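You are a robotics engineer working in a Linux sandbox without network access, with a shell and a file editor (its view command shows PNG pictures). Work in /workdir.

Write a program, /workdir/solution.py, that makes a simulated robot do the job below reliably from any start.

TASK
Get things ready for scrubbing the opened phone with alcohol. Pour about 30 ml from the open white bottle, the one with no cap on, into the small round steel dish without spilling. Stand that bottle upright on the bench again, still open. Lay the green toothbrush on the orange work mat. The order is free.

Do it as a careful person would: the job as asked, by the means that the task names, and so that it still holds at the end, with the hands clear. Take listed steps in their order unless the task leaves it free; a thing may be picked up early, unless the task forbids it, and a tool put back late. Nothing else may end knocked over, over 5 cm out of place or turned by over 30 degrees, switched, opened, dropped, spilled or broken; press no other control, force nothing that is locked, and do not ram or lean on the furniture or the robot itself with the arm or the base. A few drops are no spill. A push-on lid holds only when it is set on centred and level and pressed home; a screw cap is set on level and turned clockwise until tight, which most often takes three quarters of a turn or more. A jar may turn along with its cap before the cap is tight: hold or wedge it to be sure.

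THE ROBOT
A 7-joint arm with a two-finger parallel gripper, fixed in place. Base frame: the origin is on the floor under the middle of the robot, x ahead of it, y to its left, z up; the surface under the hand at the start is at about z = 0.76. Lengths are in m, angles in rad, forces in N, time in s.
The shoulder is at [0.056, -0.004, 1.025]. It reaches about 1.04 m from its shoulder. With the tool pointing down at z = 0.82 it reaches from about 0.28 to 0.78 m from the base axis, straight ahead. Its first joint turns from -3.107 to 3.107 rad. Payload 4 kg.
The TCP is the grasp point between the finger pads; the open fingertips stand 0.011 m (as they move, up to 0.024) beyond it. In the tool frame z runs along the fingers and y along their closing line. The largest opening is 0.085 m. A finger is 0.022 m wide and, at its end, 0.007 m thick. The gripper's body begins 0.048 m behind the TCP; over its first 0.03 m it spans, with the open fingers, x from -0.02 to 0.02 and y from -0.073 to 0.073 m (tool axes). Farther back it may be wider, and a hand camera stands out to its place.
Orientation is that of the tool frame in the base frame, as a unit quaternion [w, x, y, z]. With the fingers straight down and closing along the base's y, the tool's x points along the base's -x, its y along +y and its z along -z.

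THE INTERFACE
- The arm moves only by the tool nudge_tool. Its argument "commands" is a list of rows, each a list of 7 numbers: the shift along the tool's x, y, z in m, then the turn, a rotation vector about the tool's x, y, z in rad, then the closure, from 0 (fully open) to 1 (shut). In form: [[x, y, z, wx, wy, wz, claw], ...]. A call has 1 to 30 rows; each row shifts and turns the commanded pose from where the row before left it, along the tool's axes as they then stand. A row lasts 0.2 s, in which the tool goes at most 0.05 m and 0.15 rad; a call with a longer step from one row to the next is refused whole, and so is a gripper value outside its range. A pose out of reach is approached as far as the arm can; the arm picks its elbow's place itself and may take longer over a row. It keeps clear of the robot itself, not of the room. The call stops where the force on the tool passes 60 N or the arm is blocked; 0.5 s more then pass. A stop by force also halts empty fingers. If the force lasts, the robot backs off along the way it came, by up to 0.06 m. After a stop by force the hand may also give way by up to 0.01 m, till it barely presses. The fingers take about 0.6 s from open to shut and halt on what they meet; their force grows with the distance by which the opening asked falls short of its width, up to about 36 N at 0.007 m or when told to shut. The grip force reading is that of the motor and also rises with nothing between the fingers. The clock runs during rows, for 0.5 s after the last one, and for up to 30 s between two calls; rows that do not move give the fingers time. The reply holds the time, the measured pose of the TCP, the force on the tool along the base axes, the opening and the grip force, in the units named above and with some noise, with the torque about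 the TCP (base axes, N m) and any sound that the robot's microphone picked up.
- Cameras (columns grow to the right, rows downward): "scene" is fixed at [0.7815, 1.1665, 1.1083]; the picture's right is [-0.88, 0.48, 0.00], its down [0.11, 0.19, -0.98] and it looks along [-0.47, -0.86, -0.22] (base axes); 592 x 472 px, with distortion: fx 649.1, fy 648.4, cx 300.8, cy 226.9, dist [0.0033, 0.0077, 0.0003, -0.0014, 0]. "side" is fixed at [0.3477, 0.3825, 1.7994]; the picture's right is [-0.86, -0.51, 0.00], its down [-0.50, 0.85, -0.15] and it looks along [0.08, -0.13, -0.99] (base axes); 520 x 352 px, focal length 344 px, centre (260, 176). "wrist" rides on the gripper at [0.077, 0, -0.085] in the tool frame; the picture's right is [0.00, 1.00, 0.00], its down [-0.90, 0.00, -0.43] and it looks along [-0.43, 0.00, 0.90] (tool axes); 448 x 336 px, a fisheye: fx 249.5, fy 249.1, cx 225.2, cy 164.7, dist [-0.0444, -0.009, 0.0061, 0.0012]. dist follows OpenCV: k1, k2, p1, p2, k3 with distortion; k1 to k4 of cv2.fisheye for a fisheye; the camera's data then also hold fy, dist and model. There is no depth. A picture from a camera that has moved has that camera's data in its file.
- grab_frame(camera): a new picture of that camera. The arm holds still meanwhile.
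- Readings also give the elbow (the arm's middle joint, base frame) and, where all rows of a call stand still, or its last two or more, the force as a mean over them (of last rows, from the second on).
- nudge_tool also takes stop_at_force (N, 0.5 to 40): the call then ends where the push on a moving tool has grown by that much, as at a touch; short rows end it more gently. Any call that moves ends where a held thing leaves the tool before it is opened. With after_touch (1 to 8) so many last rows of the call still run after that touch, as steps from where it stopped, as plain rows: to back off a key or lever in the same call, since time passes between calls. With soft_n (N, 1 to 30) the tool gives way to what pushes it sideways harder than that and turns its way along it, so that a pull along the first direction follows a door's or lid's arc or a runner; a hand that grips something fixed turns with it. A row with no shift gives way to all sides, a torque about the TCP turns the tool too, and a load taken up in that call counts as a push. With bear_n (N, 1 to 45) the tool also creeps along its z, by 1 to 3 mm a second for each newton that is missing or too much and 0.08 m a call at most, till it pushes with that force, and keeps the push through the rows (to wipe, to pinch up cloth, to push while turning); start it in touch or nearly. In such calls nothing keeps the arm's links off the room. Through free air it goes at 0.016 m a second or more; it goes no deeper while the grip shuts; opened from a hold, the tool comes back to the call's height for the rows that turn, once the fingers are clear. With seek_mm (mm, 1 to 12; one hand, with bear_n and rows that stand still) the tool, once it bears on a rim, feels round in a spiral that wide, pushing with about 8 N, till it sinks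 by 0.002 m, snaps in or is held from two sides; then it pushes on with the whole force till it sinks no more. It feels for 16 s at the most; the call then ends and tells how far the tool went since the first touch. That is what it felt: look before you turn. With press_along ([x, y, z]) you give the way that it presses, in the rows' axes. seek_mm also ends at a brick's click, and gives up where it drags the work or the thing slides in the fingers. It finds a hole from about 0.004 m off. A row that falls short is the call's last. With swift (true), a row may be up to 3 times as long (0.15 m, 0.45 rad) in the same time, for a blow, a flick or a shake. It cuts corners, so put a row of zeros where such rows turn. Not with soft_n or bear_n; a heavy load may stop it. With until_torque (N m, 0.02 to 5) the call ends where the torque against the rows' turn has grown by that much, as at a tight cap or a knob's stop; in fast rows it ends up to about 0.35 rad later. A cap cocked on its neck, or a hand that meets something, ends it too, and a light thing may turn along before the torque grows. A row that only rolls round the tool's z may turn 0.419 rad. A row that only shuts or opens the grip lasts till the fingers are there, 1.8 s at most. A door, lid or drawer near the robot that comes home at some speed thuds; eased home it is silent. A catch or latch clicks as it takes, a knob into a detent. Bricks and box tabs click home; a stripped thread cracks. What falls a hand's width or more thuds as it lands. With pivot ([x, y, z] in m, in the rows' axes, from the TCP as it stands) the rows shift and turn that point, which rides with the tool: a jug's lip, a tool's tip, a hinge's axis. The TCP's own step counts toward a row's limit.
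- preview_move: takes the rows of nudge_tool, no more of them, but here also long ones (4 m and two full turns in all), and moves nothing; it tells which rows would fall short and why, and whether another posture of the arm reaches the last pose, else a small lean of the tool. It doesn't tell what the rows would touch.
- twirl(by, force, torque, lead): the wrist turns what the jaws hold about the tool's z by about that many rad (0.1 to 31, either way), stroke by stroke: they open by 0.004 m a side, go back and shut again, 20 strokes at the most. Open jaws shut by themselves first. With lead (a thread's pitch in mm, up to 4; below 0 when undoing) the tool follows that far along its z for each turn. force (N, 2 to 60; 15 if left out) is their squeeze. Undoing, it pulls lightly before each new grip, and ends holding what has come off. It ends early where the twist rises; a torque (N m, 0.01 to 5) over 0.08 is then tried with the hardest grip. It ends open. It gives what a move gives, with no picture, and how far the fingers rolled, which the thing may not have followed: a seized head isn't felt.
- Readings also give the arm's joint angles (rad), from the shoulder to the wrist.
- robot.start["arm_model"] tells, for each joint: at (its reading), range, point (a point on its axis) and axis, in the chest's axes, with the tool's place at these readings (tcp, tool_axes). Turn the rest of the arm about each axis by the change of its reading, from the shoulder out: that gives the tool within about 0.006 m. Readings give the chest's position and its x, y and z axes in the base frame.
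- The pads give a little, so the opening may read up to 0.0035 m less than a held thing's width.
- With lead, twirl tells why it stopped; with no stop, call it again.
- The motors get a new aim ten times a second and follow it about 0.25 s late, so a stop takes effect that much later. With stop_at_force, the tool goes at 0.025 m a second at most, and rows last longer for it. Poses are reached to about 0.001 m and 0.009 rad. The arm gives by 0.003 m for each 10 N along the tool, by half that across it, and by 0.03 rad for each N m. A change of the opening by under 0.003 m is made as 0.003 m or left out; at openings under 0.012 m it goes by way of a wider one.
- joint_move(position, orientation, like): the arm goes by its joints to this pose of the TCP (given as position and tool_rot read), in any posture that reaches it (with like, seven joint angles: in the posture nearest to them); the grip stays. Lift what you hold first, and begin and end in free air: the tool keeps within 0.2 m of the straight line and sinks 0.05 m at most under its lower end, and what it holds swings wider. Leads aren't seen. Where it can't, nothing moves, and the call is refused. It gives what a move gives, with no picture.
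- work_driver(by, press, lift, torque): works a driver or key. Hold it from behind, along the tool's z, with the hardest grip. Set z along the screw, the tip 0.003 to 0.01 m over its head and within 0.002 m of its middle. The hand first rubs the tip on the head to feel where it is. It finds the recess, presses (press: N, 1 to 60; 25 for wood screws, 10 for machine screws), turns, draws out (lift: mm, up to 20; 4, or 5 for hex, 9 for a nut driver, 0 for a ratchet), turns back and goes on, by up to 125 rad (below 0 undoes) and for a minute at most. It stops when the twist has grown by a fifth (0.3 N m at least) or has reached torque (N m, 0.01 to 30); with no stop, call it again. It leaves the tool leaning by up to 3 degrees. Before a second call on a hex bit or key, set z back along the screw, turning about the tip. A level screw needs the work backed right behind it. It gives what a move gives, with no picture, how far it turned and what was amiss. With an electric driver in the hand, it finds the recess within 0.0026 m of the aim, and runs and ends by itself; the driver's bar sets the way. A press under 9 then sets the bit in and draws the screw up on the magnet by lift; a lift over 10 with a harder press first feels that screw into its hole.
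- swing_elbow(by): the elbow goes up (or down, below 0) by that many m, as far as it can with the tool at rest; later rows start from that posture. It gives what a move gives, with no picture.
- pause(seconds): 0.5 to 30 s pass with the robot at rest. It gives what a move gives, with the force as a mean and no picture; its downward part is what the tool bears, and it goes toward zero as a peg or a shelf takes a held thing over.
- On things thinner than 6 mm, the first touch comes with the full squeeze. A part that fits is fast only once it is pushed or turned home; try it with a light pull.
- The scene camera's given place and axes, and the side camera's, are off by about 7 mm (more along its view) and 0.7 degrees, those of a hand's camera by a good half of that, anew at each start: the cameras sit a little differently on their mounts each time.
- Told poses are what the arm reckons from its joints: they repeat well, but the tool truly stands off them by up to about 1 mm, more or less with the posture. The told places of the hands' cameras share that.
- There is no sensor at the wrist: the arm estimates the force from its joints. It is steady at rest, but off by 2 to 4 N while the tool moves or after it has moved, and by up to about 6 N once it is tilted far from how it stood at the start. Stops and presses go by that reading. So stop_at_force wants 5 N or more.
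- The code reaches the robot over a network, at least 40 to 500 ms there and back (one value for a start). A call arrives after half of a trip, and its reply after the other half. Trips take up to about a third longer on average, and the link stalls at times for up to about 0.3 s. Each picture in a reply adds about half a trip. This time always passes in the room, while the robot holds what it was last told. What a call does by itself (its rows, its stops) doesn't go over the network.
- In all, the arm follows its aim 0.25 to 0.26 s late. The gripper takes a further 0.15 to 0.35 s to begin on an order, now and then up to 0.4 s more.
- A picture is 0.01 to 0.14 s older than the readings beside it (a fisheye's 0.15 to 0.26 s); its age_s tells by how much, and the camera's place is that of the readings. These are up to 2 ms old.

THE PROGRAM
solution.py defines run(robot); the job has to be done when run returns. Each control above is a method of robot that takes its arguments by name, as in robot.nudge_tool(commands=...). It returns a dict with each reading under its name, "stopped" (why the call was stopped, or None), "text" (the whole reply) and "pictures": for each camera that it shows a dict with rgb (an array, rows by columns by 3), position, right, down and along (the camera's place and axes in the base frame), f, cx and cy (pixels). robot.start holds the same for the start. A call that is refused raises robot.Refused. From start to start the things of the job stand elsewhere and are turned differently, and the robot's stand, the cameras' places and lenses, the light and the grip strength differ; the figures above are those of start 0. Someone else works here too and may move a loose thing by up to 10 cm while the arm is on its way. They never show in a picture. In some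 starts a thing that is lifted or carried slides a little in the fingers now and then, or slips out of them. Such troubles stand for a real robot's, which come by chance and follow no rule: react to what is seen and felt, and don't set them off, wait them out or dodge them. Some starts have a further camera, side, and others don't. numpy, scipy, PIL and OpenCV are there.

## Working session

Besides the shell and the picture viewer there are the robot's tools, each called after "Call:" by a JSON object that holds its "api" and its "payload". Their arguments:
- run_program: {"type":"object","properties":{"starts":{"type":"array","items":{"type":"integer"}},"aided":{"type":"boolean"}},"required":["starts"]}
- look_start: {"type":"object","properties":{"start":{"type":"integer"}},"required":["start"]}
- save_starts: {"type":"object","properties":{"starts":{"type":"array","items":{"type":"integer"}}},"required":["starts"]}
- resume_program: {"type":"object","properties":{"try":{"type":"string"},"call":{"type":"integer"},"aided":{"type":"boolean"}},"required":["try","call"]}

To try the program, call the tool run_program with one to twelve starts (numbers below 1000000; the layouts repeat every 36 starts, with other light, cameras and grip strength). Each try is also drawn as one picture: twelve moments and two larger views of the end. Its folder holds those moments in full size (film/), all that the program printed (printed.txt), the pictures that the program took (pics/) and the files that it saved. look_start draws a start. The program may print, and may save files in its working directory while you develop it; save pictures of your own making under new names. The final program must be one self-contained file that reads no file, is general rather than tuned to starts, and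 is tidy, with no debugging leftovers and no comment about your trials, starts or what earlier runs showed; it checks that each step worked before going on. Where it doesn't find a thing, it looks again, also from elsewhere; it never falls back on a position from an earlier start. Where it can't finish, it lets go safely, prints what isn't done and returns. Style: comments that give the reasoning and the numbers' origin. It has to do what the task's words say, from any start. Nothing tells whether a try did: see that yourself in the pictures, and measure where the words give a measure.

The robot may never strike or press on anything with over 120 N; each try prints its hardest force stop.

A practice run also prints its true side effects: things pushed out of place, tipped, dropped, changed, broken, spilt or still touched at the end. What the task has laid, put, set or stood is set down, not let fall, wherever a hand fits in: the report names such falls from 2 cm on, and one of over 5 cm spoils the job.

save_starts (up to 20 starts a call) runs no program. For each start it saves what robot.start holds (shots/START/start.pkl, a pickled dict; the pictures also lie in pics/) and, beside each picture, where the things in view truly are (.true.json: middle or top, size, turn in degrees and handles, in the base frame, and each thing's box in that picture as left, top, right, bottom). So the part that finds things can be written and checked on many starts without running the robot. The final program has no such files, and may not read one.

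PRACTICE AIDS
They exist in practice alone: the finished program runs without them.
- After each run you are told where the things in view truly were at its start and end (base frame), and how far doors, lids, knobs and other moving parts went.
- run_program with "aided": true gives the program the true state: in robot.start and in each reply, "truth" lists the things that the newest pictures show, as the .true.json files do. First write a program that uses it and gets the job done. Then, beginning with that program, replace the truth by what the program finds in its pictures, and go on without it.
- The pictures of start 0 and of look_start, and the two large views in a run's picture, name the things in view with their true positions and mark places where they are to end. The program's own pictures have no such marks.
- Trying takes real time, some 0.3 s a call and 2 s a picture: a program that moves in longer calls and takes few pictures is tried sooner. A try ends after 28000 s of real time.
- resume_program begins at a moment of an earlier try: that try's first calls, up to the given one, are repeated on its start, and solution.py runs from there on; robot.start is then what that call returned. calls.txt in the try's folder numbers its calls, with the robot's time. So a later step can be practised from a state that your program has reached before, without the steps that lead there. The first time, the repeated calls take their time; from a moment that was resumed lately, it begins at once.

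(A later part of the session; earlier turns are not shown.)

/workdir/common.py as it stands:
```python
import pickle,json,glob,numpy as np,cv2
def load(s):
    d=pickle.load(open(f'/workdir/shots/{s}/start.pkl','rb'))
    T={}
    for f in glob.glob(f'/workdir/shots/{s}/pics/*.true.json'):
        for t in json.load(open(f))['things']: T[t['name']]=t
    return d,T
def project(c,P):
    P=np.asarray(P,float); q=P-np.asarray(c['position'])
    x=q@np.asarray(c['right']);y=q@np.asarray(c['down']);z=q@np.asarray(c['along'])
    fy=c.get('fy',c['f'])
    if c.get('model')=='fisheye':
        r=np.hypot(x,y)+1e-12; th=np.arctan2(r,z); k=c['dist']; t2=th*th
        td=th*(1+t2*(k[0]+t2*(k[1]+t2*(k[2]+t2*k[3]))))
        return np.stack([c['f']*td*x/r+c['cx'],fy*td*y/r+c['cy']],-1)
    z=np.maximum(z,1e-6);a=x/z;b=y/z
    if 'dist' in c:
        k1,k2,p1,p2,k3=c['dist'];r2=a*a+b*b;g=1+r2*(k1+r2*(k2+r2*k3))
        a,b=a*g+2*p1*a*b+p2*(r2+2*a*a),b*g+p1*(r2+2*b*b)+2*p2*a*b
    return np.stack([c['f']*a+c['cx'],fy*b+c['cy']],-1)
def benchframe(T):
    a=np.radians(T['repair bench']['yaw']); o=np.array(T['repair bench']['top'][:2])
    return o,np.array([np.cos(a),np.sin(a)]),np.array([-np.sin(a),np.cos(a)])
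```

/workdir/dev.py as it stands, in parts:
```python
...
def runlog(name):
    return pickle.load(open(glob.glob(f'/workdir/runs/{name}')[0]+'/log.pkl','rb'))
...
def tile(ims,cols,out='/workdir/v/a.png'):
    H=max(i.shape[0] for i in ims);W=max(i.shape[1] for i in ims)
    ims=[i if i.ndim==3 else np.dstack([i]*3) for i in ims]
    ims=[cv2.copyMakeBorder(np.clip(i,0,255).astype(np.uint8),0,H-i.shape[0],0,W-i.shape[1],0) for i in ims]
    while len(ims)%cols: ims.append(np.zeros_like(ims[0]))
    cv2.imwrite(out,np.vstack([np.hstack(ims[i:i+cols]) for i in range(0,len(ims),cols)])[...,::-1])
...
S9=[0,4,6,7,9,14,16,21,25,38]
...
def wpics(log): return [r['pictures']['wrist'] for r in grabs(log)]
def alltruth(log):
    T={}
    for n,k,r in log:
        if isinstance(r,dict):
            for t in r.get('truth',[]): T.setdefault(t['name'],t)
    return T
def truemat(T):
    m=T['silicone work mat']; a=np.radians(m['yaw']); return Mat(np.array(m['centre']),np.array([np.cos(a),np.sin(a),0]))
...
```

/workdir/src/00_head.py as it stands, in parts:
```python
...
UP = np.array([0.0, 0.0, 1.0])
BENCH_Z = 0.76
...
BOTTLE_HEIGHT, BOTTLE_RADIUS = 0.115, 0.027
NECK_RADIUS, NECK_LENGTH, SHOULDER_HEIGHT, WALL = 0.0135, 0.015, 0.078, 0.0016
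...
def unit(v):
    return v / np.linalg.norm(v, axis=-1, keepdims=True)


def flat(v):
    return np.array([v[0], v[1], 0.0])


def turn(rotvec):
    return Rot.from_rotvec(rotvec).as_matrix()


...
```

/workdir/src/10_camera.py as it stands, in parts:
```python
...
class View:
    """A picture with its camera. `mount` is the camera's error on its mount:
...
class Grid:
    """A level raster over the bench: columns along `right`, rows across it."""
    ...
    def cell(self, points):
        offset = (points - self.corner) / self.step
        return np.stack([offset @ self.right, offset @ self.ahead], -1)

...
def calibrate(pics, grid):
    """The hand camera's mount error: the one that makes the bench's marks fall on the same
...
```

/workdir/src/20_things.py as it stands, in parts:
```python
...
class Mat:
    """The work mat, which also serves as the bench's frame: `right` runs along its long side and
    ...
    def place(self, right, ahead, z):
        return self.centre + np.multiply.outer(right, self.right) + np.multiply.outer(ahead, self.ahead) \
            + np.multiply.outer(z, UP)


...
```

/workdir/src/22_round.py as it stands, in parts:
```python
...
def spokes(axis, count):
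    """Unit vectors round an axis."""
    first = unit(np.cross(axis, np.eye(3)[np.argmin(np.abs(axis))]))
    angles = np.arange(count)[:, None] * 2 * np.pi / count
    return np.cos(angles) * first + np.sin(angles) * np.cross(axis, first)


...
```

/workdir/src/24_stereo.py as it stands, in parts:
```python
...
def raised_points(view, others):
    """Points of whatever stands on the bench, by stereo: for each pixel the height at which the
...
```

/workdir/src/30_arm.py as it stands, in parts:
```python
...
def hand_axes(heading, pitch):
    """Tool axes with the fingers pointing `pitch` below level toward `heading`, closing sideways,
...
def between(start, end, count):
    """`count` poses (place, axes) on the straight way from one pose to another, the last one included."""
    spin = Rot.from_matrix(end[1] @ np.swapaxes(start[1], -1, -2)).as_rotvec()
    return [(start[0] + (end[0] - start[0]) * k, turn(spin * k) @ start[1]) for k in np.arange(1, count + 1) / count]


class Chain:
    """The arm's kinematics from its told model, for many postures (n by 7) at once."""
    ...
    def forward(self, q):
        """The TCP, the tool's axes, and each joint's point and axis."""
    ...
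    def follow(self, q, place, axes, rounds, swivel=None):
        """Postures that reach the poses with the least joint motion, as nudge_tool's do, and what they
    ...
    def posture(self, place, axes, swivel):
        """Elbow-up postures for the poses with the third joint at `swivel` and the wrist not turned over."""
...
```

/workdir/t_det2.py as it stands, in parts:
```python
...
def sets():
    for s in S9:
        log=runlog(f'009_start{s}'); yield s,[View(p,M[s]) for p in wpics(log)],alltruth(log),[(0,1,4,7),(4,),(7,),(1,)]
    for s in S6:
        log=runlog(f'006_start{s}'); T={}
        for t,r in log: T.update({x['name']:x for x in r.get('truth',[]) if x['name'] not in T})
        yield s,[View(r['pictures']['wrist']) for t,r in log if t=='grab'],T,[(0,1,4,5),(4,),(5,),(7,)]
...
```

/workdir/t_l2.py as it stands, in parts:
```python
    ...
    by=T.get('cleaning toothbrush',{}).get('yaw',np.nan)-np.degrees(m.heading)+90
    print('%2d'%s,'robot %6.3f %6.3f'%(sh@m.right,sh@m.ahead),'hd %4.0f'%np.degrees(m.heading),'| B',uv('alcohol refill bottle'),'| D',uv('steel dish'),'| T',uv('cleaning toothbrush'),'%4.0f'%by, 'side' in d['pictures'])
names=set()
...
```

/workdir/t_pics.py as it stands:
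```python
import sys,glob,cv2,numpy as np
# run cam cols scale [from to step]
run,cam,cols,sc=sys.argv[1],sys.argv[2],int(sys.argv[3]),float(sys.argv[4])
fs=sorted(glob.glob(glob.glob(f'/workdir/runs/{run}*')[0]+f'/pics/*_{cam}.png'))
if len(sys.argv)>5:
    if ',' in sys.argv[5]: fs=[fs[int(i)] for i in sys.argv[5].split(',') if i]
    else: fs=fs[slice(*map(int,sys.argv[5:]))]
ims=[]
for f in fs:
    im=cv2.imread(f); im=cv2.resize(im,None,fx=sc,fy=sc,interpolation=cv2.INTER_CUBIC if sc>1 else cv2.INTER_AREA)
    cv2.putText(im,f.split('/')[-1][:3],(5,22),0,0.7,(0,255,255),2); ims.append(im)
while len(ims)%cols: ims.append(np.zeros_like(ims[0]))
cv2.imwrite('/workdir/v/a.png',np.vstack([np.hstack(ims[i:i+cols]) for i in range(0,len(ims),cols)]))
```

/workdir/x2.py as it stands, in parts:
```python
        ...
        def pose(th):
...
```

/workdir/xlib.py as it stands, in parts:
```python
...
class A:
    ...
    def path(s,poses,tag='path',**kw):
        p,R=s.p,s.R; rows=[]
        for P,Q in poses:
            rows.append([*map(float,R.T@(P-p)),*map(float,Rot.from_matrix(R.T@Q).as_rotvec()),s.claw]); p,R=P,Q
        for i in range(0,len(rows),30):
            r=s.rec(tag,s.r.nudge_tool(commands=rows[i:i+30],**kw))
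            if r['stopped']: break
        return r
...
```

View /workdir/v/a.png

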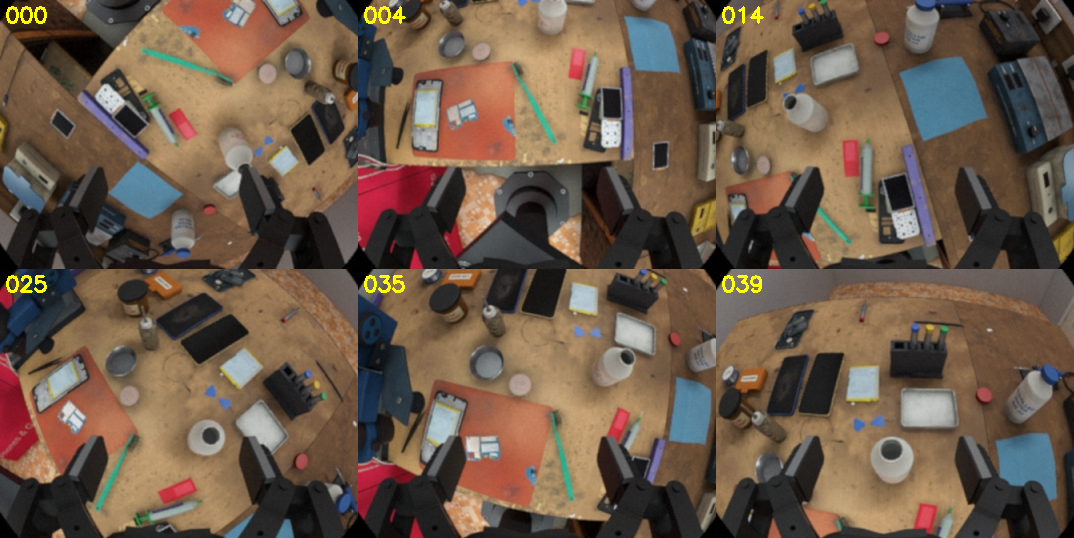

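```bash
cd /workdir && sed -i '/^DBG=\[\]$/d;/DBG.append/d' src/22_round.py && cat > src/40_room.py <<'E'
# ---------------------------------------------------------------- keeping clear

# The microscope is fixed over the mat's left side and is too dark and smooth for the stereo above.
# These boxes are its outline, measured from close up: ranges of right and ahead in the mat's frame, and of z.
MICROSCOPE = np.array([
    [(-0.19, -0.088), (-0.125, 0.035), (1.025, 1.155)],   # head
    [(-0.19, -0.085), (-0.188, -0.1), (1.07, 1.17)],      # eyepieces
    [(-0.1, -0.06), (-0.092, -0.055), (1.03, 1.065)],     # zoom knob
    [(-0.19, -0.092), (-0.055, 0.04), (0.875, 1.03)],     # tube
    [(-0.19, -0.088), (0.04, 0.152), (0.925, 1.035)],     # focus block
    [(-0.13, -0.05), (-0.02, 0.085), (0.922, 0.938)],     # lamp's plate
    [(-0.13, -0.075), (0.085, 0.12), (0.922, 0.938)],     # its bracket
    [(-0.09, -0.047), (0.033, 0.072), (0.888, 0.925)],    # lamp
    [(-0.6, -0.19), (-0.2, 0.2), (BENCH_Z, 1.3)],         # stand, boom and leads
])


def hand_spheres(gap):
    """Spheres (x, y, z, radius in the tool frame) that cover the hand at that opening. The fingers follow
    the gripper's told sizes; the rest is sized from the scene camera's pictures. The first four are the fingers."""
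    g = gap / 2
    pairs = [(g + 0.005, 0.008, 0.013), (g + 0.01, -0.018, 0.016), (0.034 + 0.55 * g, -0.048, 0.02), (0.03 + 0.5 * g, -0.072, 0.024)]
    return np.array([(0, side * y, z, r) for y, z, r in pairs for side in (-1, 1)]
                    + [(0, 0, z, 0.046) for z in (-0.095, -0.14, -0.19, -0.24)]
                    + [(0.085, 0, -0.098, 0.024), (-0.05, 0, -0.11, 0.03)]
                    + [(0.055, y, -0.16, 0.026) for y in (-0.03, 0, 0.03)])


class Room:
    """What the arm has to keep clear of: the microscope, and columns under the given points."""

    def __init__(self, mat, tops):
        self.mat = mat
        heights = np.arange(BENCH_Z + 0.01, BENCH_Z + 0.25, 0.008)
        columns = [np.c_[tops[tops[:, 2] > z, :2], np.full((tops[:, 2] > z).sum(), z)] for z in heights]
        self.things = cKDTree(np.unique(np.round(np.concatenate([tops, *columns]) / 0.004), axis=0) * 0.004)

    def distance(self, points):
        return np.minimum(microscope_distance(self.mat, points), self.things.query(points, distance_upper_bound=0.12)[0])


def microscope_distance(mat, points):
    local = ((points - mat.centre) @ np.array([mat.right, mat.ahead, UP]).T)[..., None, :]
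    return np.linalg.norm(local - np.clip(local, MICROSCOPE[..., 0], MICROSCOPE[..., 1]), axis=-1).min(-1)


def clearance(chain, room, q, hand, load):
    """For each posture, the least gap (m) left by the hand's spheres, the load's and the arm's links."""
    tcp, tool, points, _ = chain.forward(q)
    spheres = np.concatenate([hand, load])
    centres = tcp[:, None] + spheres[:, :3] @ tool.transpose(0, 2, 1)
    # Fingers and load are meant to reach down to the bench. For the rest, the flat clutter that
    # the stereo misses takes up some of the room over it.
    over_bench = (centres[..., 2] - spheres[:, 3])[:, 4:len(hand)] - BENCH_Z - 0.005
    shoulder, elbow, wrist = (points[:, None, k] for k in (1, 3, 5))
    links = np.concatenate([elbow + (end - elbow) * np.linspace(0, 1, 6)[:, None] for end in (shoulder, wrist)], 1)
    # The links are 0.055 m thick round their axes; they get 0.01 m more, as the elbow's way is only foreseen.
    return np.min([(room.distance(centres) - spheres[:, 3]).min(1), over_bench.min(1),
                   room.distance(links).min(1) - 0.065], 0)


def rate(chain, room, q, routes, bodies):
    """A score for each route (a list of poses) when followed by nudge_tool from its posture in q; `bodies` gives
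    the hand's and the load's spheres at each pose. The score is the least gap, of which more than 0.03 m earns
    nothing, less a little for joints that come near their limits or travel far. Below 0 a route won't do."""
    gap, margin, travel = np.full(len(q), 0.03), np.full(len(q), np.inf), np.zeros(len(q))
    for k, body in enumerate(bodies):
        last = q
        q, miss = chain.follow(q, *(np.array([route[k][part] for route in routes]) for part in (0, 1)), 4)
        step = np.abs(q - last).max(1)
        # A joint that leaps between neighbouring poses marks a singular posture, where the arm would lag.
        gap = np.where((miss < 0.002) & (step < 1.0), np.minimum(gap, clearance(chain, room, q, *body)), -1.0)
        margin = np.minimum(margin, np.minimum(q - chain.low, chain.high - q).min(1))
        travel += step
    return gap - 0.1 * np.maximum(0, 0.35 - margin) - 0.001 * travel
E
cat > src/50_bottle.py <<'E'
# ---------------------------------------------------------------- poses with the bottle

PEEK_PITCH, PEEK_HEIGHT = np.radians(35), 0.068
GRASP_PITCH, GRASP_HEIGHT = np.radians(30), 0.048
CARRY_HEIGHT = 0.04
NO_LOAD = np.zeros((0, 4))


def bottle_up():
    return np.array([np.cos(GRASP_PITCH), 0, -np.sin(GRASP_PITCH)])


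def approach_poses(bottle, heading):
    """Hover, near, peek, grasp and lifted poses for the bottle standing at that place."""
    foot = flat(bottle) + BENCH_Z * UP
    looking, holding = hand_axes(heading, PEEK_PITCH), hand_axes(heading, GRASP_PITCH)
    peek = foot + PEEK_HEIGHT * UP
    near = peek - 0.07 * looking[:, 2]
    return [(near + 0.11 * UP, looking), (near, looking), (peek, looking),
            (foot + GRASP_HEIGHT * UP, holding), (foot + (GRASP_HEIGHT + CARRY_HEIGHT) * UP, holding)]


def pour_pose(dish, way, mouth, tilt):
    heading, side, pitch = way
    pitch = GRASP_PITCH + (pitch - GRASP_PITCH) * min(1, tilt / np.radians(60))
    roll = np.arccos(np.clip((np.cos(tilt) - np.sin(GRASP_PITCH) * np.sin(pitch)) / (np.cos(GRASP_PITCH) * np.cos(pitch)), -1, 1))
    axes = hand_axes(heading, pitch) @ turn([0, 0, side * roll])
    toward = unit(flat(axes @ bottle_up())) if tilt > 0.01 else side * axes[:, 1]
    short = 0.005 + 0.06 * (1 - np.sin(tilt))
    height = max(0.03 + BOTTLE_HEIGHT * np.cos(tilt) + (BOTTLE_RADIUS - NECK_RADIUS) * np.sin(tilt), 0.05)
    lip = flat(dish) - short * toward + (BENCH_Z + height) * UP
    return lip - NECK_RADIUS * (toward * np.cos(tilt) - UP * np.sin(tilt)) - axes @ mouth, axes
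E
cat > t_plan.py <<'E'
from dev import *
from common import load
import os
if not os.path.exists('tops.pkl'):
    out={}
    for s in S9:
        log=runlog(f'009_start{s}'); P=wpics(log); T=alltruth(log); mat=truemat(T)
        mount,_=calibrate([P[i] for i in (0,1,4,7)],Grid(mat.place(.18,.13,0),(.62,.56),.00125,mat.right))
        V=[View(p,mount) for p in P]
        pts=np.concatenate([raised_points(V[i],V[i+1:i+3]) for i in (1,4,7)])
        out[s]=(pts,mat.centre,mat.right,np.array(T['alcohol refill bottle']['centre']),np.array(T['steel dish']['centre']))
    pickle.dump(out,open('tops.pkl','wb'))
out=pickle.load(open('tops.pkl','rb'))
ims=[]
for s,(pts,c,r,B,D) in out.items():
    mat=Mat(c,r); g=Grid(mat.place(.2,.1,0),(1.0,.8),.003,mat.right)
    H=np.zeros(g.shape); ij=np.round(g.cell(pts)).astype(int); ok=(ij>=0).all(1)&(ij[:,0]<g.shape[1])&(ij[:,1]<g.shape[0])
    np.maximum.at(H,(ij[ok,1],ij[ok,0]),pts[ok,2]-.76)
    im=cv2.applyColorMap(np.clip(H/.17*255,0,255).astype(np.uint8),cv2.COLORMAP_JET)[...,::-1].copy(); im[H==0]=255
    for p,rad in ((B,.027),(D,.034)): cv2.circle(im,tuple(g.cell(p).astype(int)),int(rad/.003),(0,0,0),1)
    cv2.rectangle(im,tuple(g.cell(mat.place(-.128,-.103,0)).astype(int)),tuple(g.cell(mat.place(.128,.103,0)).astype(int)),(255,128,0),1)
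    im=im[::-1].copy(); cv2.putText(im,str(s),(3,15),0,.5,(0,0,0)); cv2.rectangle(im,(0,0),im.shape[1::-1],(0,0,0),1); ims.append(im)
tile(ims,4)
E
python t_plan.py
```

```text
(no output)
```

View /workdir/v/a.png

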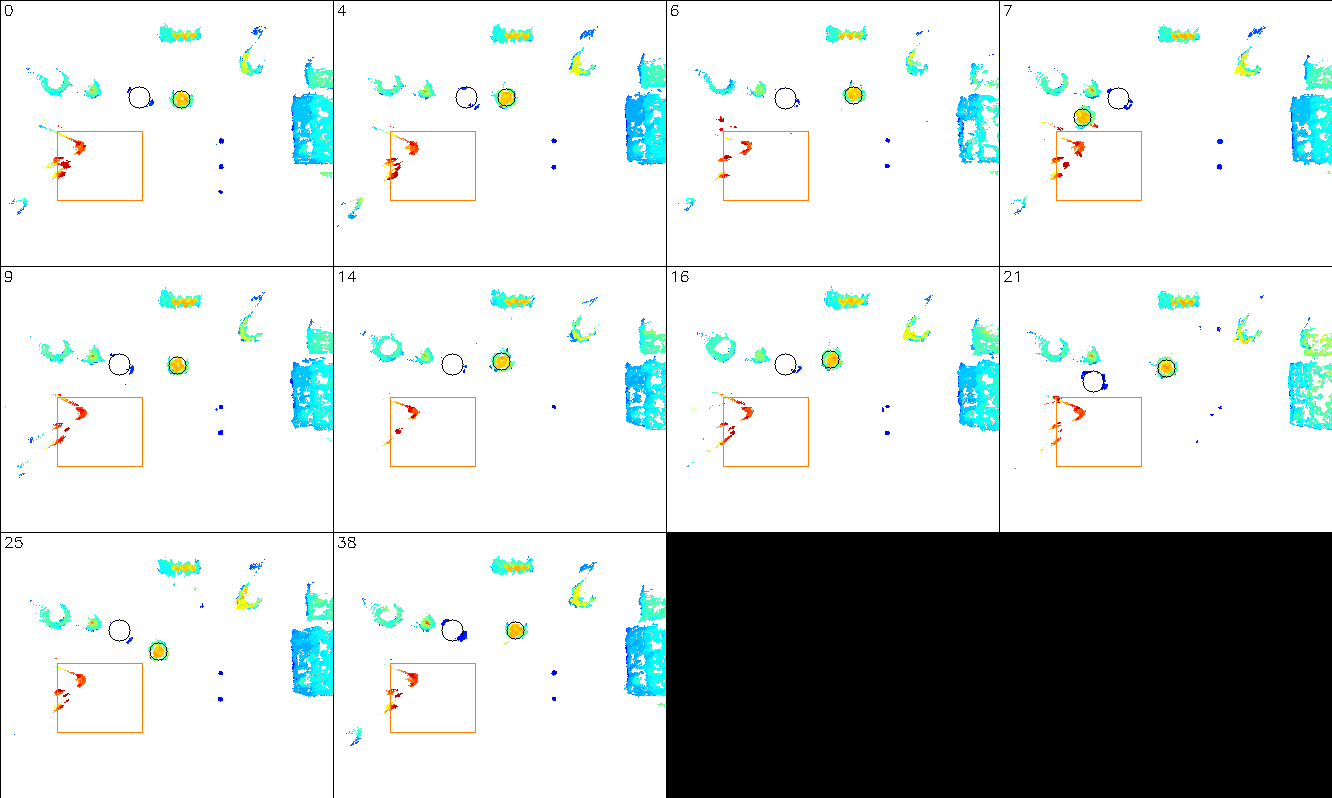

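```bash
cd /workdir && cat >> src/50_bottle.py <<'E'


def bottle_mouth():
    return (BOTTLE_HEIGHT - GRASP_HEIGHT) * bottle_up()


def plan_pour(arm, room, bottle, dish):
    open_hand, shut_hand = hand_spheres(0.085), hand_spheres(2 * BOTTLE_RADIUS)
    load = np.array([(*((h - GRASP_HEIGHT) * bottle_up()), r) for h, r in ((0.02, 0.03), (0.045, 0.029), (0.07, 0.029), (0.104, 0.017))])
    swivels = (0.0, -0.5, -1.0)

    def best(choices, route, bodies, count):
        cases = list(itertools.product(choices, swivels))
        routes = [poses for choice in choices for poses in [route(choice)] * len(swivels)]
        q, _ = arm.chain.posture(*(np.array([r[0][part] for r in routes]) for part in (0, 1)), np.array([c[1] for c in cases]))
        scores = rate(arm.chain, room, q, routes, bodies).reshape(len(choices), -1)
        order = np.argsort(-scores.max(1))[:count]
        return [choices[k] for k in order], q[order[0] * len(swivels) + scores[order[0]].argmax()], scores.max(), swivels[scores[order[0]].argmax()]

    def fetch(heading):
        poses = approach_poses(bottle, heading)
        return [poses[0], *between(*poses[:2], 2), *poses[2:]]

    def tip(way):
        return [pour_pose(dish, way, bottle_mouth(), tilt) for tilt in np.radians([0, 16, 32, 48, 64, 79, 94])]

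    fetching, tipping = [(open_hand, NO_LOAD)] * 5 + [(shut_hand, load)], [(shut_hand, load)] * 7
    turns = room.mat.heading + np.radians(range(-75, 136, 15))
    headings = best(list(turns), fetch, fetching, 7)[0]
    ways = best(list(itertools.product(turns, (-1, 1), np.radians([25, 35, 45]))), tip, tipping, 14)[0]
    fetches, tips = {h: fetch(h) for h in headings}, {w: tip(w) for w in ways}
    (choice,), posture, score, sw = best(list(itertools.product(headings, ways)),
                                     lambda c: fetches[c[0]] + between(fetches[c[0]][-1], tips[c[1]][0], 8)[:-1] + tips[c[1]],
                                     fetching + [(shut_hand, load)] * 7 + tipping, 1)
    return choice, posture, score, sw
E
cat > t_plan2.py <<'E'
from dev import *
from common import load
import types
out=pickle.load(open('tops.pkl','rb'))
def clean(pts,mat,B,D):
    k=(microscope_distance(mat,pts)>.035)&(pts[:,2]<.76+.135)&(np.linalg.norm((pts-B)[:,:2],axis=1)>.04)&(np.linalg.norm((pts-D)[:,:2],axis=1)>.045)
    p=pts[k].copy(); p[:,2]=.76+1.4*(p[:,2]-.76); return p
pts,c,r,B,D=out[0]; m0=Mat(c,r); p=clean(pts,m0,B,D); L=(p-m0.centre)@np.array([m0.right,m0.ahead,UP]).T
if len(sys.argv)>1: GRASP_PITCH=np.radians(float(sys.argv[1]))
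SS=[int(a) for a in sys.argv[2:]] or range(36)
for s in SS:
    d,T=load(s); mat=truemat(T); B=np.array(T['alcohol refill bottle']['centre']); D=np.array(T['steel dish']['centre'])
    t=time.time()
    tops=np.concatenate([mat.place(*L.T),flat(D)+UP*.783+.034*spokes(UP,24)])
    room=Room(mat,tops); arm=types.SimpleNamespace(chain=Chain(d))
    (h,(hp,side,pe)),q,sc,sw=plan_pour(arm,room,B,D)
    print('%2d score %.4f h %4.0f | hp %4.0f side %2d pe %2.0f sw %.1f'%(s,sc,np.degrees(h-mat.heading),np.degrees(hp-mat.heading),side,np.degrees(pe),sw),q.round(2),'%.1fs'%(time.time()-t))
E
python t_plan2.py 30
```

```text
 0 score 0.0122 h  -30 | hp    0 side -1 pe 25 sw -1.0 [ 0.47  0.86 -1.    1.69 -1.28 -1.25  1.17] 0.9s
 1 score 0.0148 h   15 | hp   15 side -1 pe 25 sw -1.0 [-0.19  0.69 -1.    2.02 -0.44 -0.21  1.07] 0.9s
 2 score -0.0001 h  -45 | hp   60 side -1 pe 35 sw -1.0 [ 0.32  0.68 -1.    2.03 -1.41 -1.34  0.86] 0.9s
 3 score 0.0026 h   45 | hp   75 side  1 pe 25 sw -1.0 [-0.45  0.93 -1.    1.54 -0.29  0.72  1.54] 0.9s
 4 score 0.0139 h  -30 | hp  -15 side -1 pe 25 sw -1.0 [ 0.37  0.68 -1.    2.02 -1.3  -1.2   0.96] 0.8s
 5 score -0.0220 h   15 | hp   30 side -1 pe 35 sw -1.0 [-0.38  0.83 -1.    1.75 -0.09  0.11  0.86] 0.9s
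 6 score -0.0092 h   15 | hp   30 side -1 pe 25 sw -1.0 [-0.44  0.86 -1.    1.69 -0.11  0.19  1.01] 0.9s
 7 score -0.0026 h   60 | hp   75 side  1 pe 25 sw -1.0 [-1.66  0.88 -1.    1.65 -0.36  0.56  1.52] 0.9s
 8 score 0.0150 h   45 | hp   30 side -1 pe 35 sw -1.0 [-0.1   0.98 -1.    1.42 -0.13  0.53  1.24] 0.9s
 9 score 0.0141 h  -30 | hp   15 side -1 pe 25 sw -1.0 [ 0.48  0.69 -1.    2.   -1.35 -1.27  0.94] 0.9s
10 score -0.0056 h    0 | hp    0 side -1 pe 35 sw 0.0 [ 0.66  0.51  0.    1.91  0.32 -0.25 -0.25] 0.9s
11 score 0.0139 h   60 | hp   30 side -1 pe 25 sw -1.0 [-0.24  0.94 -1.    1.5  -0.27  0.79  1.56] 0.9s
12 score 0.0052 h   30 | hp   90 side  1 pe 25 sw -1.0 [-0.47  0.92 -1.    1.56 -0.26  0.51  1.37] 0.9s
13 score 0.0144 h   45 | hp   30 side -1 pe 25 sw -1.0 [-0.29  0.77 -1.    1.86 -0.61  0.38  1.67] 0.9s
14 score 0.0142 h  -15 | hp   15 side -1 pe 35 sw -1.0 [-0.6   0.85 -1.    1.71 -1.14 -0.82  1.4 ] 1.2s
15 score -0.0091 h   60 | hp  120 side  1 pe 25 sw -1.0 [-0.26  1.26 -1.    0.57 -0.03  1.56  1.6 ] 1.0s
16 score 0.0145 h   15 | hp   15 side -1 pe 45 sw -1.0 [-0.24  0.88 -1.    1.61 -0.09  0.16  0.2 ] 0.9s
17 score 0.0052 h    0 | hp    0 side -1 pe 25 sw -0.5 [ 0.16  0.69 -0.5   1.67 -0.28 -0.09  0.64] 0.9s
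18 score 0.0141 h  -30 | hp   15 side -1 pe 25 sw -1.0 [ 0.52  0.88 -1.    1.64 -1.29 -1.27  1.19] 1.0s
19 score 0.0143 h   45 | hp   30 side -1 pe 35 sw -1.0 [-0.15  0.87 -1.    1.67 -0.33  0.38  1.38] 0.9s
20 score 0.0146 h   15 | hp   15 side -1 pe 25 sw -1.0 [-0.2   0.66 -1.    2.05 -0.35 -0.21  0.97] 1.0s
21 score 0.0061 h   30 | hp  105 side  1 pe 25 sw -1.0 [-0.3   0.79 -1.    1.82 -0.53  0.2   1.47] 1.0s
22 score -0.0149 h   30 | hp   30 side -1 pe 35 sw -1.0 [-0.38  1.06 -1.    1.21 -0.07  0.71  1.25] 0.9s
23 score 0.0088 h    0 | hp   15 side -1 pe 25 sw -1.0 [-0.22  0.78 -1.    1.86 -0.92 -0.32  1.49] 0.9s
24 score 0.0028 h  -45 | hp   30 side -1 pe 45 sw -1.0 [ 0.39  0.69 -1.    2.01 -1.45 -1.38  0.85] 0.9s
25 score 0.0149 h   45 | hp   30 side -1 pe 35 sw -1.0 [-0.16  0.97 -1.    1.44 -0.17  0.56  1.3 ] 0.9s
26 score -0.0040 h   60 | hp  105 side  1 pe 25 sw -1.0 [-0.3   1.13 -1.    1.01 -0.1   1.23  1.57] 1.0s
27 score 0.0028 h  -30 | hp  -15 side -1 pe 25 sw -1.0 [ 0.09  0.63 -1.    2.1  -1.16 -1.01  1.  ] 0.9s
28 score 0.0149 h   45 | hp   30 side -1 pe 35 sw -1.0 [-0.11  1.07 -1.    1.17 -0.06  0.73  1.25] 0.9s
29 score 0.0149 h   45 | hp   30 side -1 pe 35 sw -1.0 [-0.1   1.05 -1.    1.25 -0.07  0.67  1.23] 0.9s
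30 score 0.0138 h  -30 | hp  -15 side -1 pe 25 sw -1.0 [ 0.46  0.7  -1.    1.98 -1.34 -1.26  0.96] 0.9s
31 score 0.0142 h   45 | hp   30 side -1 pe 25 sw -1.0 [-0.34  0.79 -1.    1.83 -0.56  0.44  1.66] 0.9s
32 score -0.0008 h   45 | hp  105 side  1 pe 25 sw -1.0 [-0.42  0.84 -1.    1.72 -0.43  0.57  1.61] 1.0s
33 score 0.0123 h   45 | hp   90 side  1 pe 25 sw -1.0 [-0.36  1.01 -1.    1.34 -0.18  0.79  1.44] 0.9s
34 score 0.0144 h   45 | hp   30 side -1 pe 25 sw -1.0 [-0.4   0.87 -1.    1.66 -0.37  0.59  1.56] 0.9s
35 score 0.0144 h   30 | hp   30 side -1 pe 35 sw -1.0 [-0.12  0.82 -1.    1.77 -0.09  0.09  0.87] 0.9s
```

```bash
cd /workdir && cat > t_diag.py <<'E'
def diag(chain,room,q,route,bodies):
    q=q[None]; res=[]; mm=9; tr=0; mx=0
    for k,((p,a),(hand,load)) in enumerate(zip(route,bodies)):
        last=q; q,miss=chain.follow(q,p[None],a[None],4); st=np.abs(q-last).max(); tr+=st; mx=max(mx,st)
        tcp,tool,points,_=chain.forward(q); sp=np.concatenate([hand,load]); C=tcp[0]+sp[:,:3]@tool[0].T
        for nm,d in (('mic',microscope_distance(room.mat,C)-sp[:,3]),('thing',room.things.query(C)[0]-sp[:,3])):
            i=d.argmin(); j=room.things.data[room.things.query(C[i])[1]]-room.mat.centre
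            res.append((d[i],nm,k,i,np.round([j@room.mat.right,j@room.mat.ahead,j[2]],2).tolist() if nm=='thing' else ''))
        d=(C[:,2]-sp[:,3])[4:len(hand)]-BENCH_Z-.005; res.append((d.min(),'bench',k,4+d.argmin(),''))
        s,e,w=points[0,1::2]; L=np.concatenate([e+(x-e)*np.linspace(0,1,6)[:,None] for x in (s,w)]); d=room.distance(L)-.065; res.append((d.min(),'link',k,d.argmin(),''))
        m=np.minimum(q-chain.low,chain.high-q)[0]
        if m.min()<mm: mm=m.min(); mj=(m.argmin()+1,k)
    best={}
    for r in sorted(res,key=lambda r:r[0]): best.setdefault(r[1],r)
    return ' '.join('%s %.3f@%d/%d%s'%(r[1],r[0],r[2],r[3],r[4]) for r in best.values() if r[0]<.03)+' | margin %.2f q%d@%d travel %.1f max %.2f'%(mm,*mj,tr,mx)
E
python - <<'E'
import re
s=open('/workdir/t_plan2.py').read()
s=s.replace("import types","import types\nexec(open('t_diag.py').read())\n_rate=rate\ndef rate(chain,room,q,routes,bodies):\n    global LAST\n    sc=_rate(chain,room,q,routes,bodies); i=sc.argmax(); LAST=(chain,room,q[i],routes[i],bodies); return sc")
s=s.replace("q.round(2),'%.1fs'%(time.time()-t))","diag(*LAST))")
open('/workdir/t_plan2.py','w').write(s)
E
python t_plan2.py 30 0 2 3 5 6 7 8 10 12 15 17 21 22 24 26 32
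```

```text
Traceback (most recent call last):
  File "/workdir/t_plan2.py", line 22, in <module>
    print('%2d score %.4f h %4.0f | hp %4.0f side %2d pe %2.0f sw %.1f'%(s,sc,np.degrees(h-mat.heading),np.degrees(hp-mat.heading),side,np.degrees(pe),sw),diag(*LAST))
                                                                                                                                                                 ^^^^
NameError: name 'LAST' is not defined
```

```bash
cd /workdir && sed -i "s/^from dev import \*/exec(open('dev.py').read())/" t_plan2.py && python t_plan2.py 30 0 2 3 5 6 7 8 10 12 15 17 21 22 24 26 32
```

```text
 0 score 0.0122 h  -30 | hp    0 side -1 pe 25 sw -1.0 thing 0.014@5/17[0.28, 0.22, 0.82] bench 0.017@18/4 | margin 0.73 q4@13 travel 2.2 max 0.20
 2 score -0.0001 h  -45 | hp   60 side -1 pe 35 sw -1.0 thing 0.007@5/17[0.28, 0.22, 0.82] bench 0.025@4/13 | margin 0.32 q4@8 travel 4.8 max 0.43
 3 score 0.0026 h   45 | hp   75 side  1 pe 25 sw -1.0 thing 0.005@6/17[0.28, 0.22, 0.82] bench 0.017@18/5 | margin 0.82 q4@12 travel 2.3 max 0.29
 5 score -0.0220 h   15 | hp   30 side -1 pe 35 sw -1.0 thing -0.020@5/17[0.28, 0.23, 0.82] bench 0.025@4/13 | margin 0.72 q4@2 travel 1.8 max 0.17
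 6 score -0.0092 h   15 | hp   30 side -1 pe 25 sw -1.0 thing -0.007@5/17[0.28, 0.23, 0.82] bench 0.017@18/4 | margin 0.78 q4@2 travel 1.8 max 0.17
 7 score -0.0026 h   60 | hp   75 side  1 pe 25 sw -1.0 thing 0.000@4/1[-0.02, 0.2, 0.8] mic 0.002@5/4 bench 0.017@18/5 | margin 0.82 q4@2 travel 2.7 max 0.32
 8 score 0.0150 h   45 | hp   30 side -1 pe 35 sw -1.0 thing 0.017@19/19[0.07, 0.23, 0.78] bench 0.025@4/13 | margin 0.72 q7@19 travel 1.9 max 0.22
10 score -0.0056 h    0 | hp    0 side -1 pe 35 sw 0.0 thing -0.004@5/17[0.28, 0.22, 0.82] bench 0.025@4/13 | margin 0.55 q4@2 travel 2.0 max 0.21
12 score 0.0052 h   30 | hp   90 side  1 pe 25 sw -1.0 thing 0.008@7/1[0.28, 0.22, 0.84] bench 0.017@18/5 | margin 0.79 q2@13 travel 3.2 max 0.32
15 score -0.0091 h   60 | hp  120 side  1 pe 25 sw -1.0 thing -0.006@19/12[-0.01, 0.21, 0.84] mic 0.003@15/19 bench 0.017@18/5 | margin 0.48 q6@0 travel 2.7 max 0.31
17 score 0.0052 h    0 | hp    0 side -1 pe 25 sw -0.5 thing 0.007@5/17[0.28, 0.23, 0.82] bench 0.017@18/4 | margin 0.79 q4@2 travel 2.0 max 0.21
21 score 0.0061 h   30 | hp  105 side  1 pe 25 sw -1.0 mic 0.010@18/2 thing 0.016@3/3[0.28, 0.22, 0.84] bench 0.017@18/5 | margin 0.65 q4@2 travel 3.8 max 0.32
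22 score -0.0149 h   30 | hp   30 side -1 pe 35 sw -1.0 thing -0.013@7/17[0.28, 0.23, 0.82] bench 0.025@4/13 | margin 0.76 q2@4 travel 2.0 max 0.17
24 score 0.0028 h  -45 | hp   30 side -1 pe 45 sw -1.0 link 0.010@2/11 thing 0.016@19/19[0.09, 0.24, 0.78] bench 0.025@4/13 | margin 0.31 q4@9 travel 3.4 max 0.32
26 score -0.0040 h   60 | hp  105 side  1 pe 25 sw -1.0 mic -0.002@17/2 thing 0.004@2/5[0.28, 0.23, 0.88] bench 0.017@18/5 | margin 0.62 q6@19 travel 2.5 max 0.30
32 score -0.0008 h   45 | hp  105 side  1 pe 25 sw -1.0 mic 0.002@17/2 thing 0.010@3/5[0.28, 0.22, 0.85] bench 0.017@18/5 | margin 0.74 q4@2 travel 3.0 max 0.31
```

```bash
cd /workdir && sed -i "s/axis=1)>.04)&/axis=1)>.052)\&/; s/flat(D)+UP\*.783/flat(D)+UP*.773/" t_plan2.py && python t_plan2.py 30 0 2 3 5 7 8 12 15 21 22 24 26 32; python t_plan2.py 25 7 15 21 26 32;  python t_plan2.py 35 7 15 21 26 32
```

```text
 0 score 0.0229 h   30 | hp   30 side -1 pe 35 sw -1.0 bench 0.025@4/13 thing 0.028@19/19[0.13, 0.24, 0.77] | margin 0.82 q4@2 travel 1.8 max 0.18
 2 score 0.0224 h   45 | hp   30 side -1 pe 35 sw -1.0 bench 0.025@4/13 thing 0.025@4/13[0.36, 0.08, 0.79] | margin 0.41 q7@19 travel 2.3 max 0.17
 3 score 0.0227 h   45 | hp   45 side -1 pe 35 sw -1.0 bench 0.025@4/13 thing 0.028@19/19[0.06, 0.24, 0.77] | margin 0.44 q7@19 travel 2.0 max 0.18
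 5 score 0.0229 h   15 | hp   30 side -1 pe 35 sw -1.0 bench 0.025@4/13 thing 0.027@4/13[0.35, 0.06, 0.8] | margin 0.72 q4@2 travel 1.8 max 0.17
 7 score -0.0017 h   60 | hp   30 side -1 pe 35 sw -1.0 thing 0.000@4/1[-0.02, 0.2, 0.8] mic 0.002@5/4 bench 0.025@4/13 | margin 0.44 q7@19 travel 1.9 max 0.18
 8 score 0.0228 h   45 | hp   30 side -1 pe 35 sw -1.0 bench 0.025@4/13 thing 0.028@19/19[0.07, 0.23, 0.77] | margin 0.72 q7@19 travel 1.9 max 0.22
12 score 0.0225 h   45 | hp   30 side -1 pe 35 sw -1.0 bench 0.025@4/13 thing 0.027@19/19[0.09, 0.25, 0.77] | margin 0.70 q7@19 travel 2.2 max 0.16
15 score -0.0091 h   60 | hp  120 side  1 pe 25 sw -1.0 thing -0.006@19/12[-0.01, 0.21, 0.84] mic 0.003@15/19 bench 0.017@18/5 | margin 0.48 q6@0 travel 2.7 max 0.31
21 score 0.0075 h   75 | hp  105 side  1 pe 25 sw -1.0 mic 0.010@18/2 bench 0.017@18/5 thing 0.022@19/12[-0.0, 0.21, 0.84] | margin 0.61 q6@0 travel 2.4 max 0.31
22 score 0.0226 h  -15 | hp   15 side -1 pe 35 sw -0.5 bench 0.025@4/13 thing 0.028@13/17[0.09, 0.21, 0.77] | margin 0.67 q4@2 travel 2.1 max 0.21
24 score 0.0226 h   45 | hp   30 side -1 pe 35 sw -1.0 bench 0.025@4/13 thing 0.028@19/19[0.1, 0.24, 0.77] | margin 0.37 q7@19 travel 2.1 max 0.17
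26 score -0.0040 h   60 | hp  105 side  1 pe 25 sw -1.0 mic -0.002@17/2 thing 0.007@19/12[0.0, 0.21, 0.83] bench 0.017@18/5 | margin 0.62 q6@19 travel 2.5 max 0.30
32 score -0.0002 h   75 | hp  105 side  1 pe 25 sw -1.0 mic 0.002@17/2 thing 0.013@19/12[-0.0, 0.21, 0.83] bench 0.017@18/5 | margin 0.72 q6@0 travel 2.3 max 0.30
 7 score -0.0019 h   60 | hp   30 side -1 pe 35 sw -1.0 thing -0.000@4/1[-0.02, 0.2, 0.81] mic 0.005@5/4 bench 0.014@4/13 | margin 0.45 q7@19 travel 1.9 max 0.25
15 score -0.0056 h   60 | hp  120 side  1 pe 35 sw -1.0 thing -0.003@19/12[-0.02, 0.21, 0.85] mic -0.001@18/4 bench 0.014@4/13 link 0.014@4/11 | margin 0.46 q6@13 travel 2.8 max 0.33
21 score 0.0115 h   75 | hp  105 side  1 pe 25 sw -1.0 mic 0.014@18/2 bench 0.014@4/13 thing 0.026@19/12[-0.0, 0.21, 0.84] | margin 0.61 q6@0 travel 2.4 max 0.30
26 score 0.0011 h   60 | hp  105 side  1 pe 25 sw -1.0 mic 0.004@17/2 thing 0.013@19/12[0.0, 0.21, 0.83] bench 0.014@4/13 | margin 0.60 q6@13 travel 2.6 max 0.29
32 score 0.0057 h   75 | hp  105 side  1 pe 25 sw -1.0 mic 0.008@18/2 bench 0.014@4/13 thing 0.018@19/12[-0.0, 0.21, 0.83] | margin 0.72 q6@0 travel 2.4 max 0.28
 7 score -0.0025 h   60 | hp   30 side -1 pe 35 sw -1.0 mic -0.001@5/4 thing -0.000@4/1[-0.02, 0.2, 0.8] bench 0.029@18/4 | margin 0.42 q7@19 travel 1.8 max 0.19
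15 score -0.0097 h   45 | hp  120 side  1 pe 35 sw -1.0 mic -0.007@18/4 thing -0.006@19/12[-0.02, 0.21, 0.84] bench 0.029@18/5 | margin 0.57 q6@13 travel 3.1 max 0.39
21 score 0.0017 h   75 | hp  105 side  1 pe 25 sw -1.0 mic 0.004@17/2 thing 0.016@18/12[-0.0, 0.21, 0.85] bench 0.017@18/5 | margin 0.61 q6@0 travel 2.4 max 0.34
26 score -0.0057 h   60 | hp  105 side  1 pe 25 sw -1.0 mic -0.003@17/2 thing 0.003@19/12[0.0, 0.21, 0.83] bench 0.017@18/5 | margin 0.62 q6@19 travel 2.4 max 0.33
32 score -0.0043 h   75 | hp  120 side  1 pe 45 sw -1.0 thing -0.001@18/12[-0.02, 0.21, 0.87] mic 0.003@18/4 | margin 0.61 q6@13 travel 3.2 max 0.55
```

```bash
cd /workdir && python t_pics.py 009_start7 wrist 2 1.3 7,10,11,12,
```

```text
Traceback (most recent call last):
  File "/workdir/t_pics.py", line 6, in <module>
    if ',' in sys.argv[5]: fs=[fs[int(i)] for i in sys.argv[5].split(',') if i]
                               ~~^^^^^^^^
IndexError: list index out of range
```

View /workdir/v/a.png

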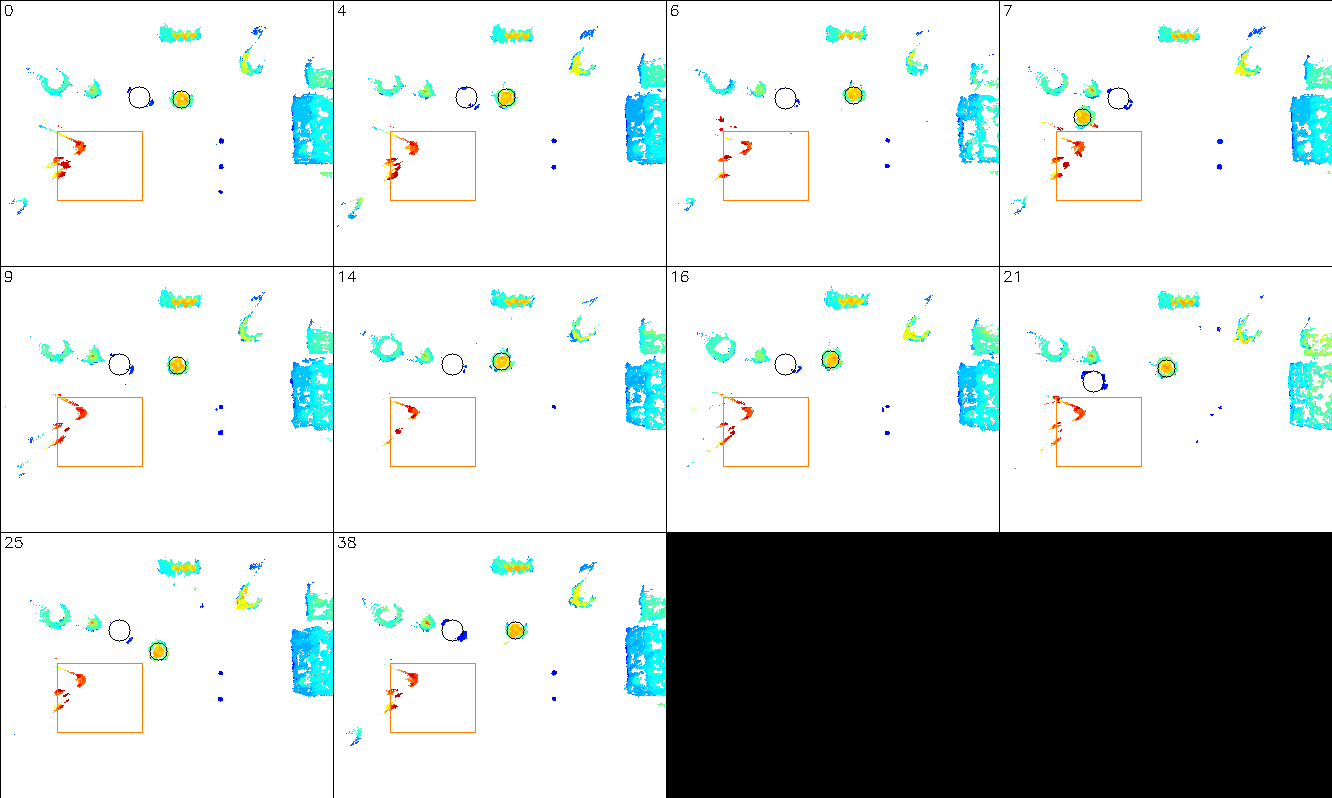

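```bash
cd /workdir && cat > t_plan3.py <<'E'
src=open('t_plan2.py').read().split("if len(sys.argv)>1")[0]; exec(src)
for s in (15,26):
    d,T=load(s); mat=truemat(T); D=np.array(T['steel dish']['centre'])
    tops=np.concatenate([mat.place(*L.T),flat(D)+UP*.773+.034*spokes(UP,24)])
    room=Room(mat,tops); ch=Chain(d)
    for g in (15,20,25,30,40):
        GRASP_PITCH=np.radians(g)
        shut=hand_spheres(.054); ld=np.array([(*((h - GRASP_HEIGHT) * bottle_up()), r) for h, r in ((0.02, 0.03), (0.045, 0.029), (0.07, 0.029), (0.104, 0.017))])
        ways=[w for w in itertools.product(mat.heading+np.radians(range(-90,180,5)),(-1,1),np.radians(range(15,75,5))) if w[2]+GRASP_PITCH<np.radians(86)]
        routes=[[pour_pose(D,w,bottle_mouth(),t) for t in np.radians([64,79,94])] for w in ways]
        for sw in (-0.7,):
            q,_=ch.posture(np.array([r[0][0] for r in routes]),np.array([r[0][1] for r in routes]),sw)
            sc=_rate(ch,room,q,routes,[(shut,ld)]*3)
            for side in (-1,1):
                i=np.argmax(np.where([w[1]==side for w in ways],sc,-9)); w=ways[i]
                print(s,'g',g,'%.4f h %4.0f side %2d pe %2.0f'%(sc[i],np.degrees(w[0]-mat.heading),w[1],np.degrees(w[2])),diag(ch,room,q[i],routes[i],[(shut,ld)]*3))
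k=(np.hypot(L[:,0]+.023,L[:,1]-.226)<.05); S=L[k]; h=(S[:,2]-.76)/1.4
for lo in np.arange(0.01,.135,.01):
    m=(h>=lo-1e-4)&(h<lo+.01-1e-4)
    if m.any(): print('%.2f'%lo,m.sum(),np.percentile(np.hypot(S[m,0]+.023,S[m,1]-.226),[5,50,95,100]))
E
python t_plan3.py; python t_pics.py 009_start7 wrist 2 1.3 4,7,10,11,
```

```text
15 g 15 -0.0040 h   20 side -1 pe 15 thing -0.002@2/18[-0.0, 0.21, 0.83] mic -0.000@0/12 bench 0.006@1/4 | margin 0.33 q4@0 travel 0.3 max 0.17
15 g 15 0.0063 h  115 side  1 pe 20 thing 0.007@2/12[-0.01, 0.21, 0.84] mic 0.008@2/2 bench 0.011@1/5 | margin 0.52 q6@2 travel 0.5 max 0.26
15 g 20 -0.0092 h   20 side -1 pe 15 thing -0.009@2/18[-0.0, 0.21, 0.83] mic -0.003@0/12 bench 0.006@1/4 | margin 0.35 q4@0 travel 0.3 max 0.18
15 g 20 0.0060 h  110 side  1 pe 20 mic 0.006@2/2 thing 0.009@2/12[-0.0, 0.21, 0.83] bench 0.011@1/5 | margin 0.65 q6@2 travel 0.5 max 0.27
15 g 25 -0.0109 h   15 side -1 pe 15 thing -0.009@2/18[-0.0, 0.21, 0.83] mic -0.007@0/12 bench 0.006@1/4 | margin 0.34 q4@0 travel 0.4 max 0.18
15 g 25 0.0025 h  110 side  1 pe 15 mic 0.003@0/2 thing 0.003@2/12[-0.0, 0.21, 0.83] bench 0.006@1/5 | margin 0.60 q6@2 travel 0.5 max 0.27
15 g 30 -0.0118 h   10 side -1 pe 15 thing -0.010@2/18[-0.0, 0.21, 0.83] mic -0.007@2/16 bench 0.006@1/4 | margin 0.33 q4@0 travel 0.4 max 0.19
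15 g 30 -0.0011 h  110 side  1 pe 15 mic -0.001@0/2 thing -0.000@2/12[-0.0, 0.21, 0.83] bench 0.006@1/5 | margin 0.60 q6@2 travel 0.5 max 0.28
15 g 40 -0.0185 h    5 side -1 pe 15 mic -0.018@2/16 thing -0.017@2/18[-0.0, 0.21, 0.83] bench 0.006@1/4 | margin 0.36 q4@0 travel 0.4 max 0.22
15 g 40 -0.0054 h  110 side  1 pe 15 mic -0.005@1/4 thing -0.004@2/12[-0.01, 0.2, 0.82] bench 0.006@1/5 | margin 0.61 q6@2 travel 0.6 max 0.33
26 g 15 0.0060 h   15 side -1 pe 15 bench 0.006@1/4 thing 0.006@2/19[-0.01, 0.21, 0.82] mic 0.007@0/12 | margin 0.37 q4@0 travel 0.4 max 0.18
26 g 15 0.0121 h  110 side  1 pe 25 mic 0.013@2/2 thing 0.015@2/12[0.0, 0.22, 0.85] bench 0.017@1/5 | margin 0.46 q6@0 travel 0.5 max 0.27
26 g 20 0.0002 h   15 side -1 pe 15 thing 0.001@2/18[0.0, 0.21, 0.83] bench 0.006@1/4 mic 0.006@0/12 | margin 0.38 q4@0 travel 0.4 max 0.19
26 g 20 0.0111 h  110 side  1 pe 25 thing 0.012@2/12[-0.0, 0.22, 0.85] mic 0.012@2/2 bench 0.017@1/5 | margin 0.48 q6@0 travel 0.5 max 0.28
26 g 25 -0.0002 h   10 side -1 pe 15 thing 0.000@2/18[0.0, 0.21, 0.83] mic 0.003@0/12 bench 0.006@1/4 | margin 0.35 q4@0 travel 0.4 max 0.19
26 g 25 0.0067 h  110 side  1 pe 25 thing 0.007@2/12[0.0, 0.21, 0.83] mic 0.008@1/2 bench 0.017@1/5 | margin 0.50 q6@2 travel 0.6 max 0.29
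26 g 30 -0.0064 h    5 side -1 pe 15 mic -0.004@2/16 thing -0.000@2/18[0.0, 0.21, 0.83] bench 0.006@1/4 | margin 0.33 q4@0 travel 0.4 max 0.19
26 g 30 0.0017 h  110 side  1 pe 25 thing 0.002@2/12[0.0, 0.21, 0.83] mic 0.003@0/2 bench 0.017@1/5 | margin 0.50 q6@2 travel 0.6 max 0.31
26 g 40 -0.0135 h    5 side -1 pe 15 thing -0.013@2/18[0.0, 0.21, 0.83] mic -0.012@2/16 bench 0.006@1/4 | margin 0.36 q4@0 travel 0.4 max 0.22
26 g 40 -0.0032 h  105 side  1 pe 20 mic -0.003@0/2 thing -0.002@2/12[0.0, 0.21, 0.83] bench 0.011@1/5 | margin 0.56 q6@2 travel 0.6 max 0.34
0.02 13 [0.0142 0.0157 0.0172 0.0176]
0.03 65 [0.0143 0.0175 0.0219 0.0244]
0.04 170 [0.0121 0.0162 0.0221 0.0451]
0.05 135 [0.0113 0.0165 0.0218 0.0298]
0.06 269 [0.0125 0.0183 0.0248 0.0309]
0.07 342 [0.0083 0.0138 0.0193 0.0249]
0.08 340 [0.0029 0.0091 0.0153 0.0192]
0.09 40 [0.0014 0.007  0.0103 0.0112]
0.12 8 [0.0013 0.0037 0.0057 0.006 ]
```

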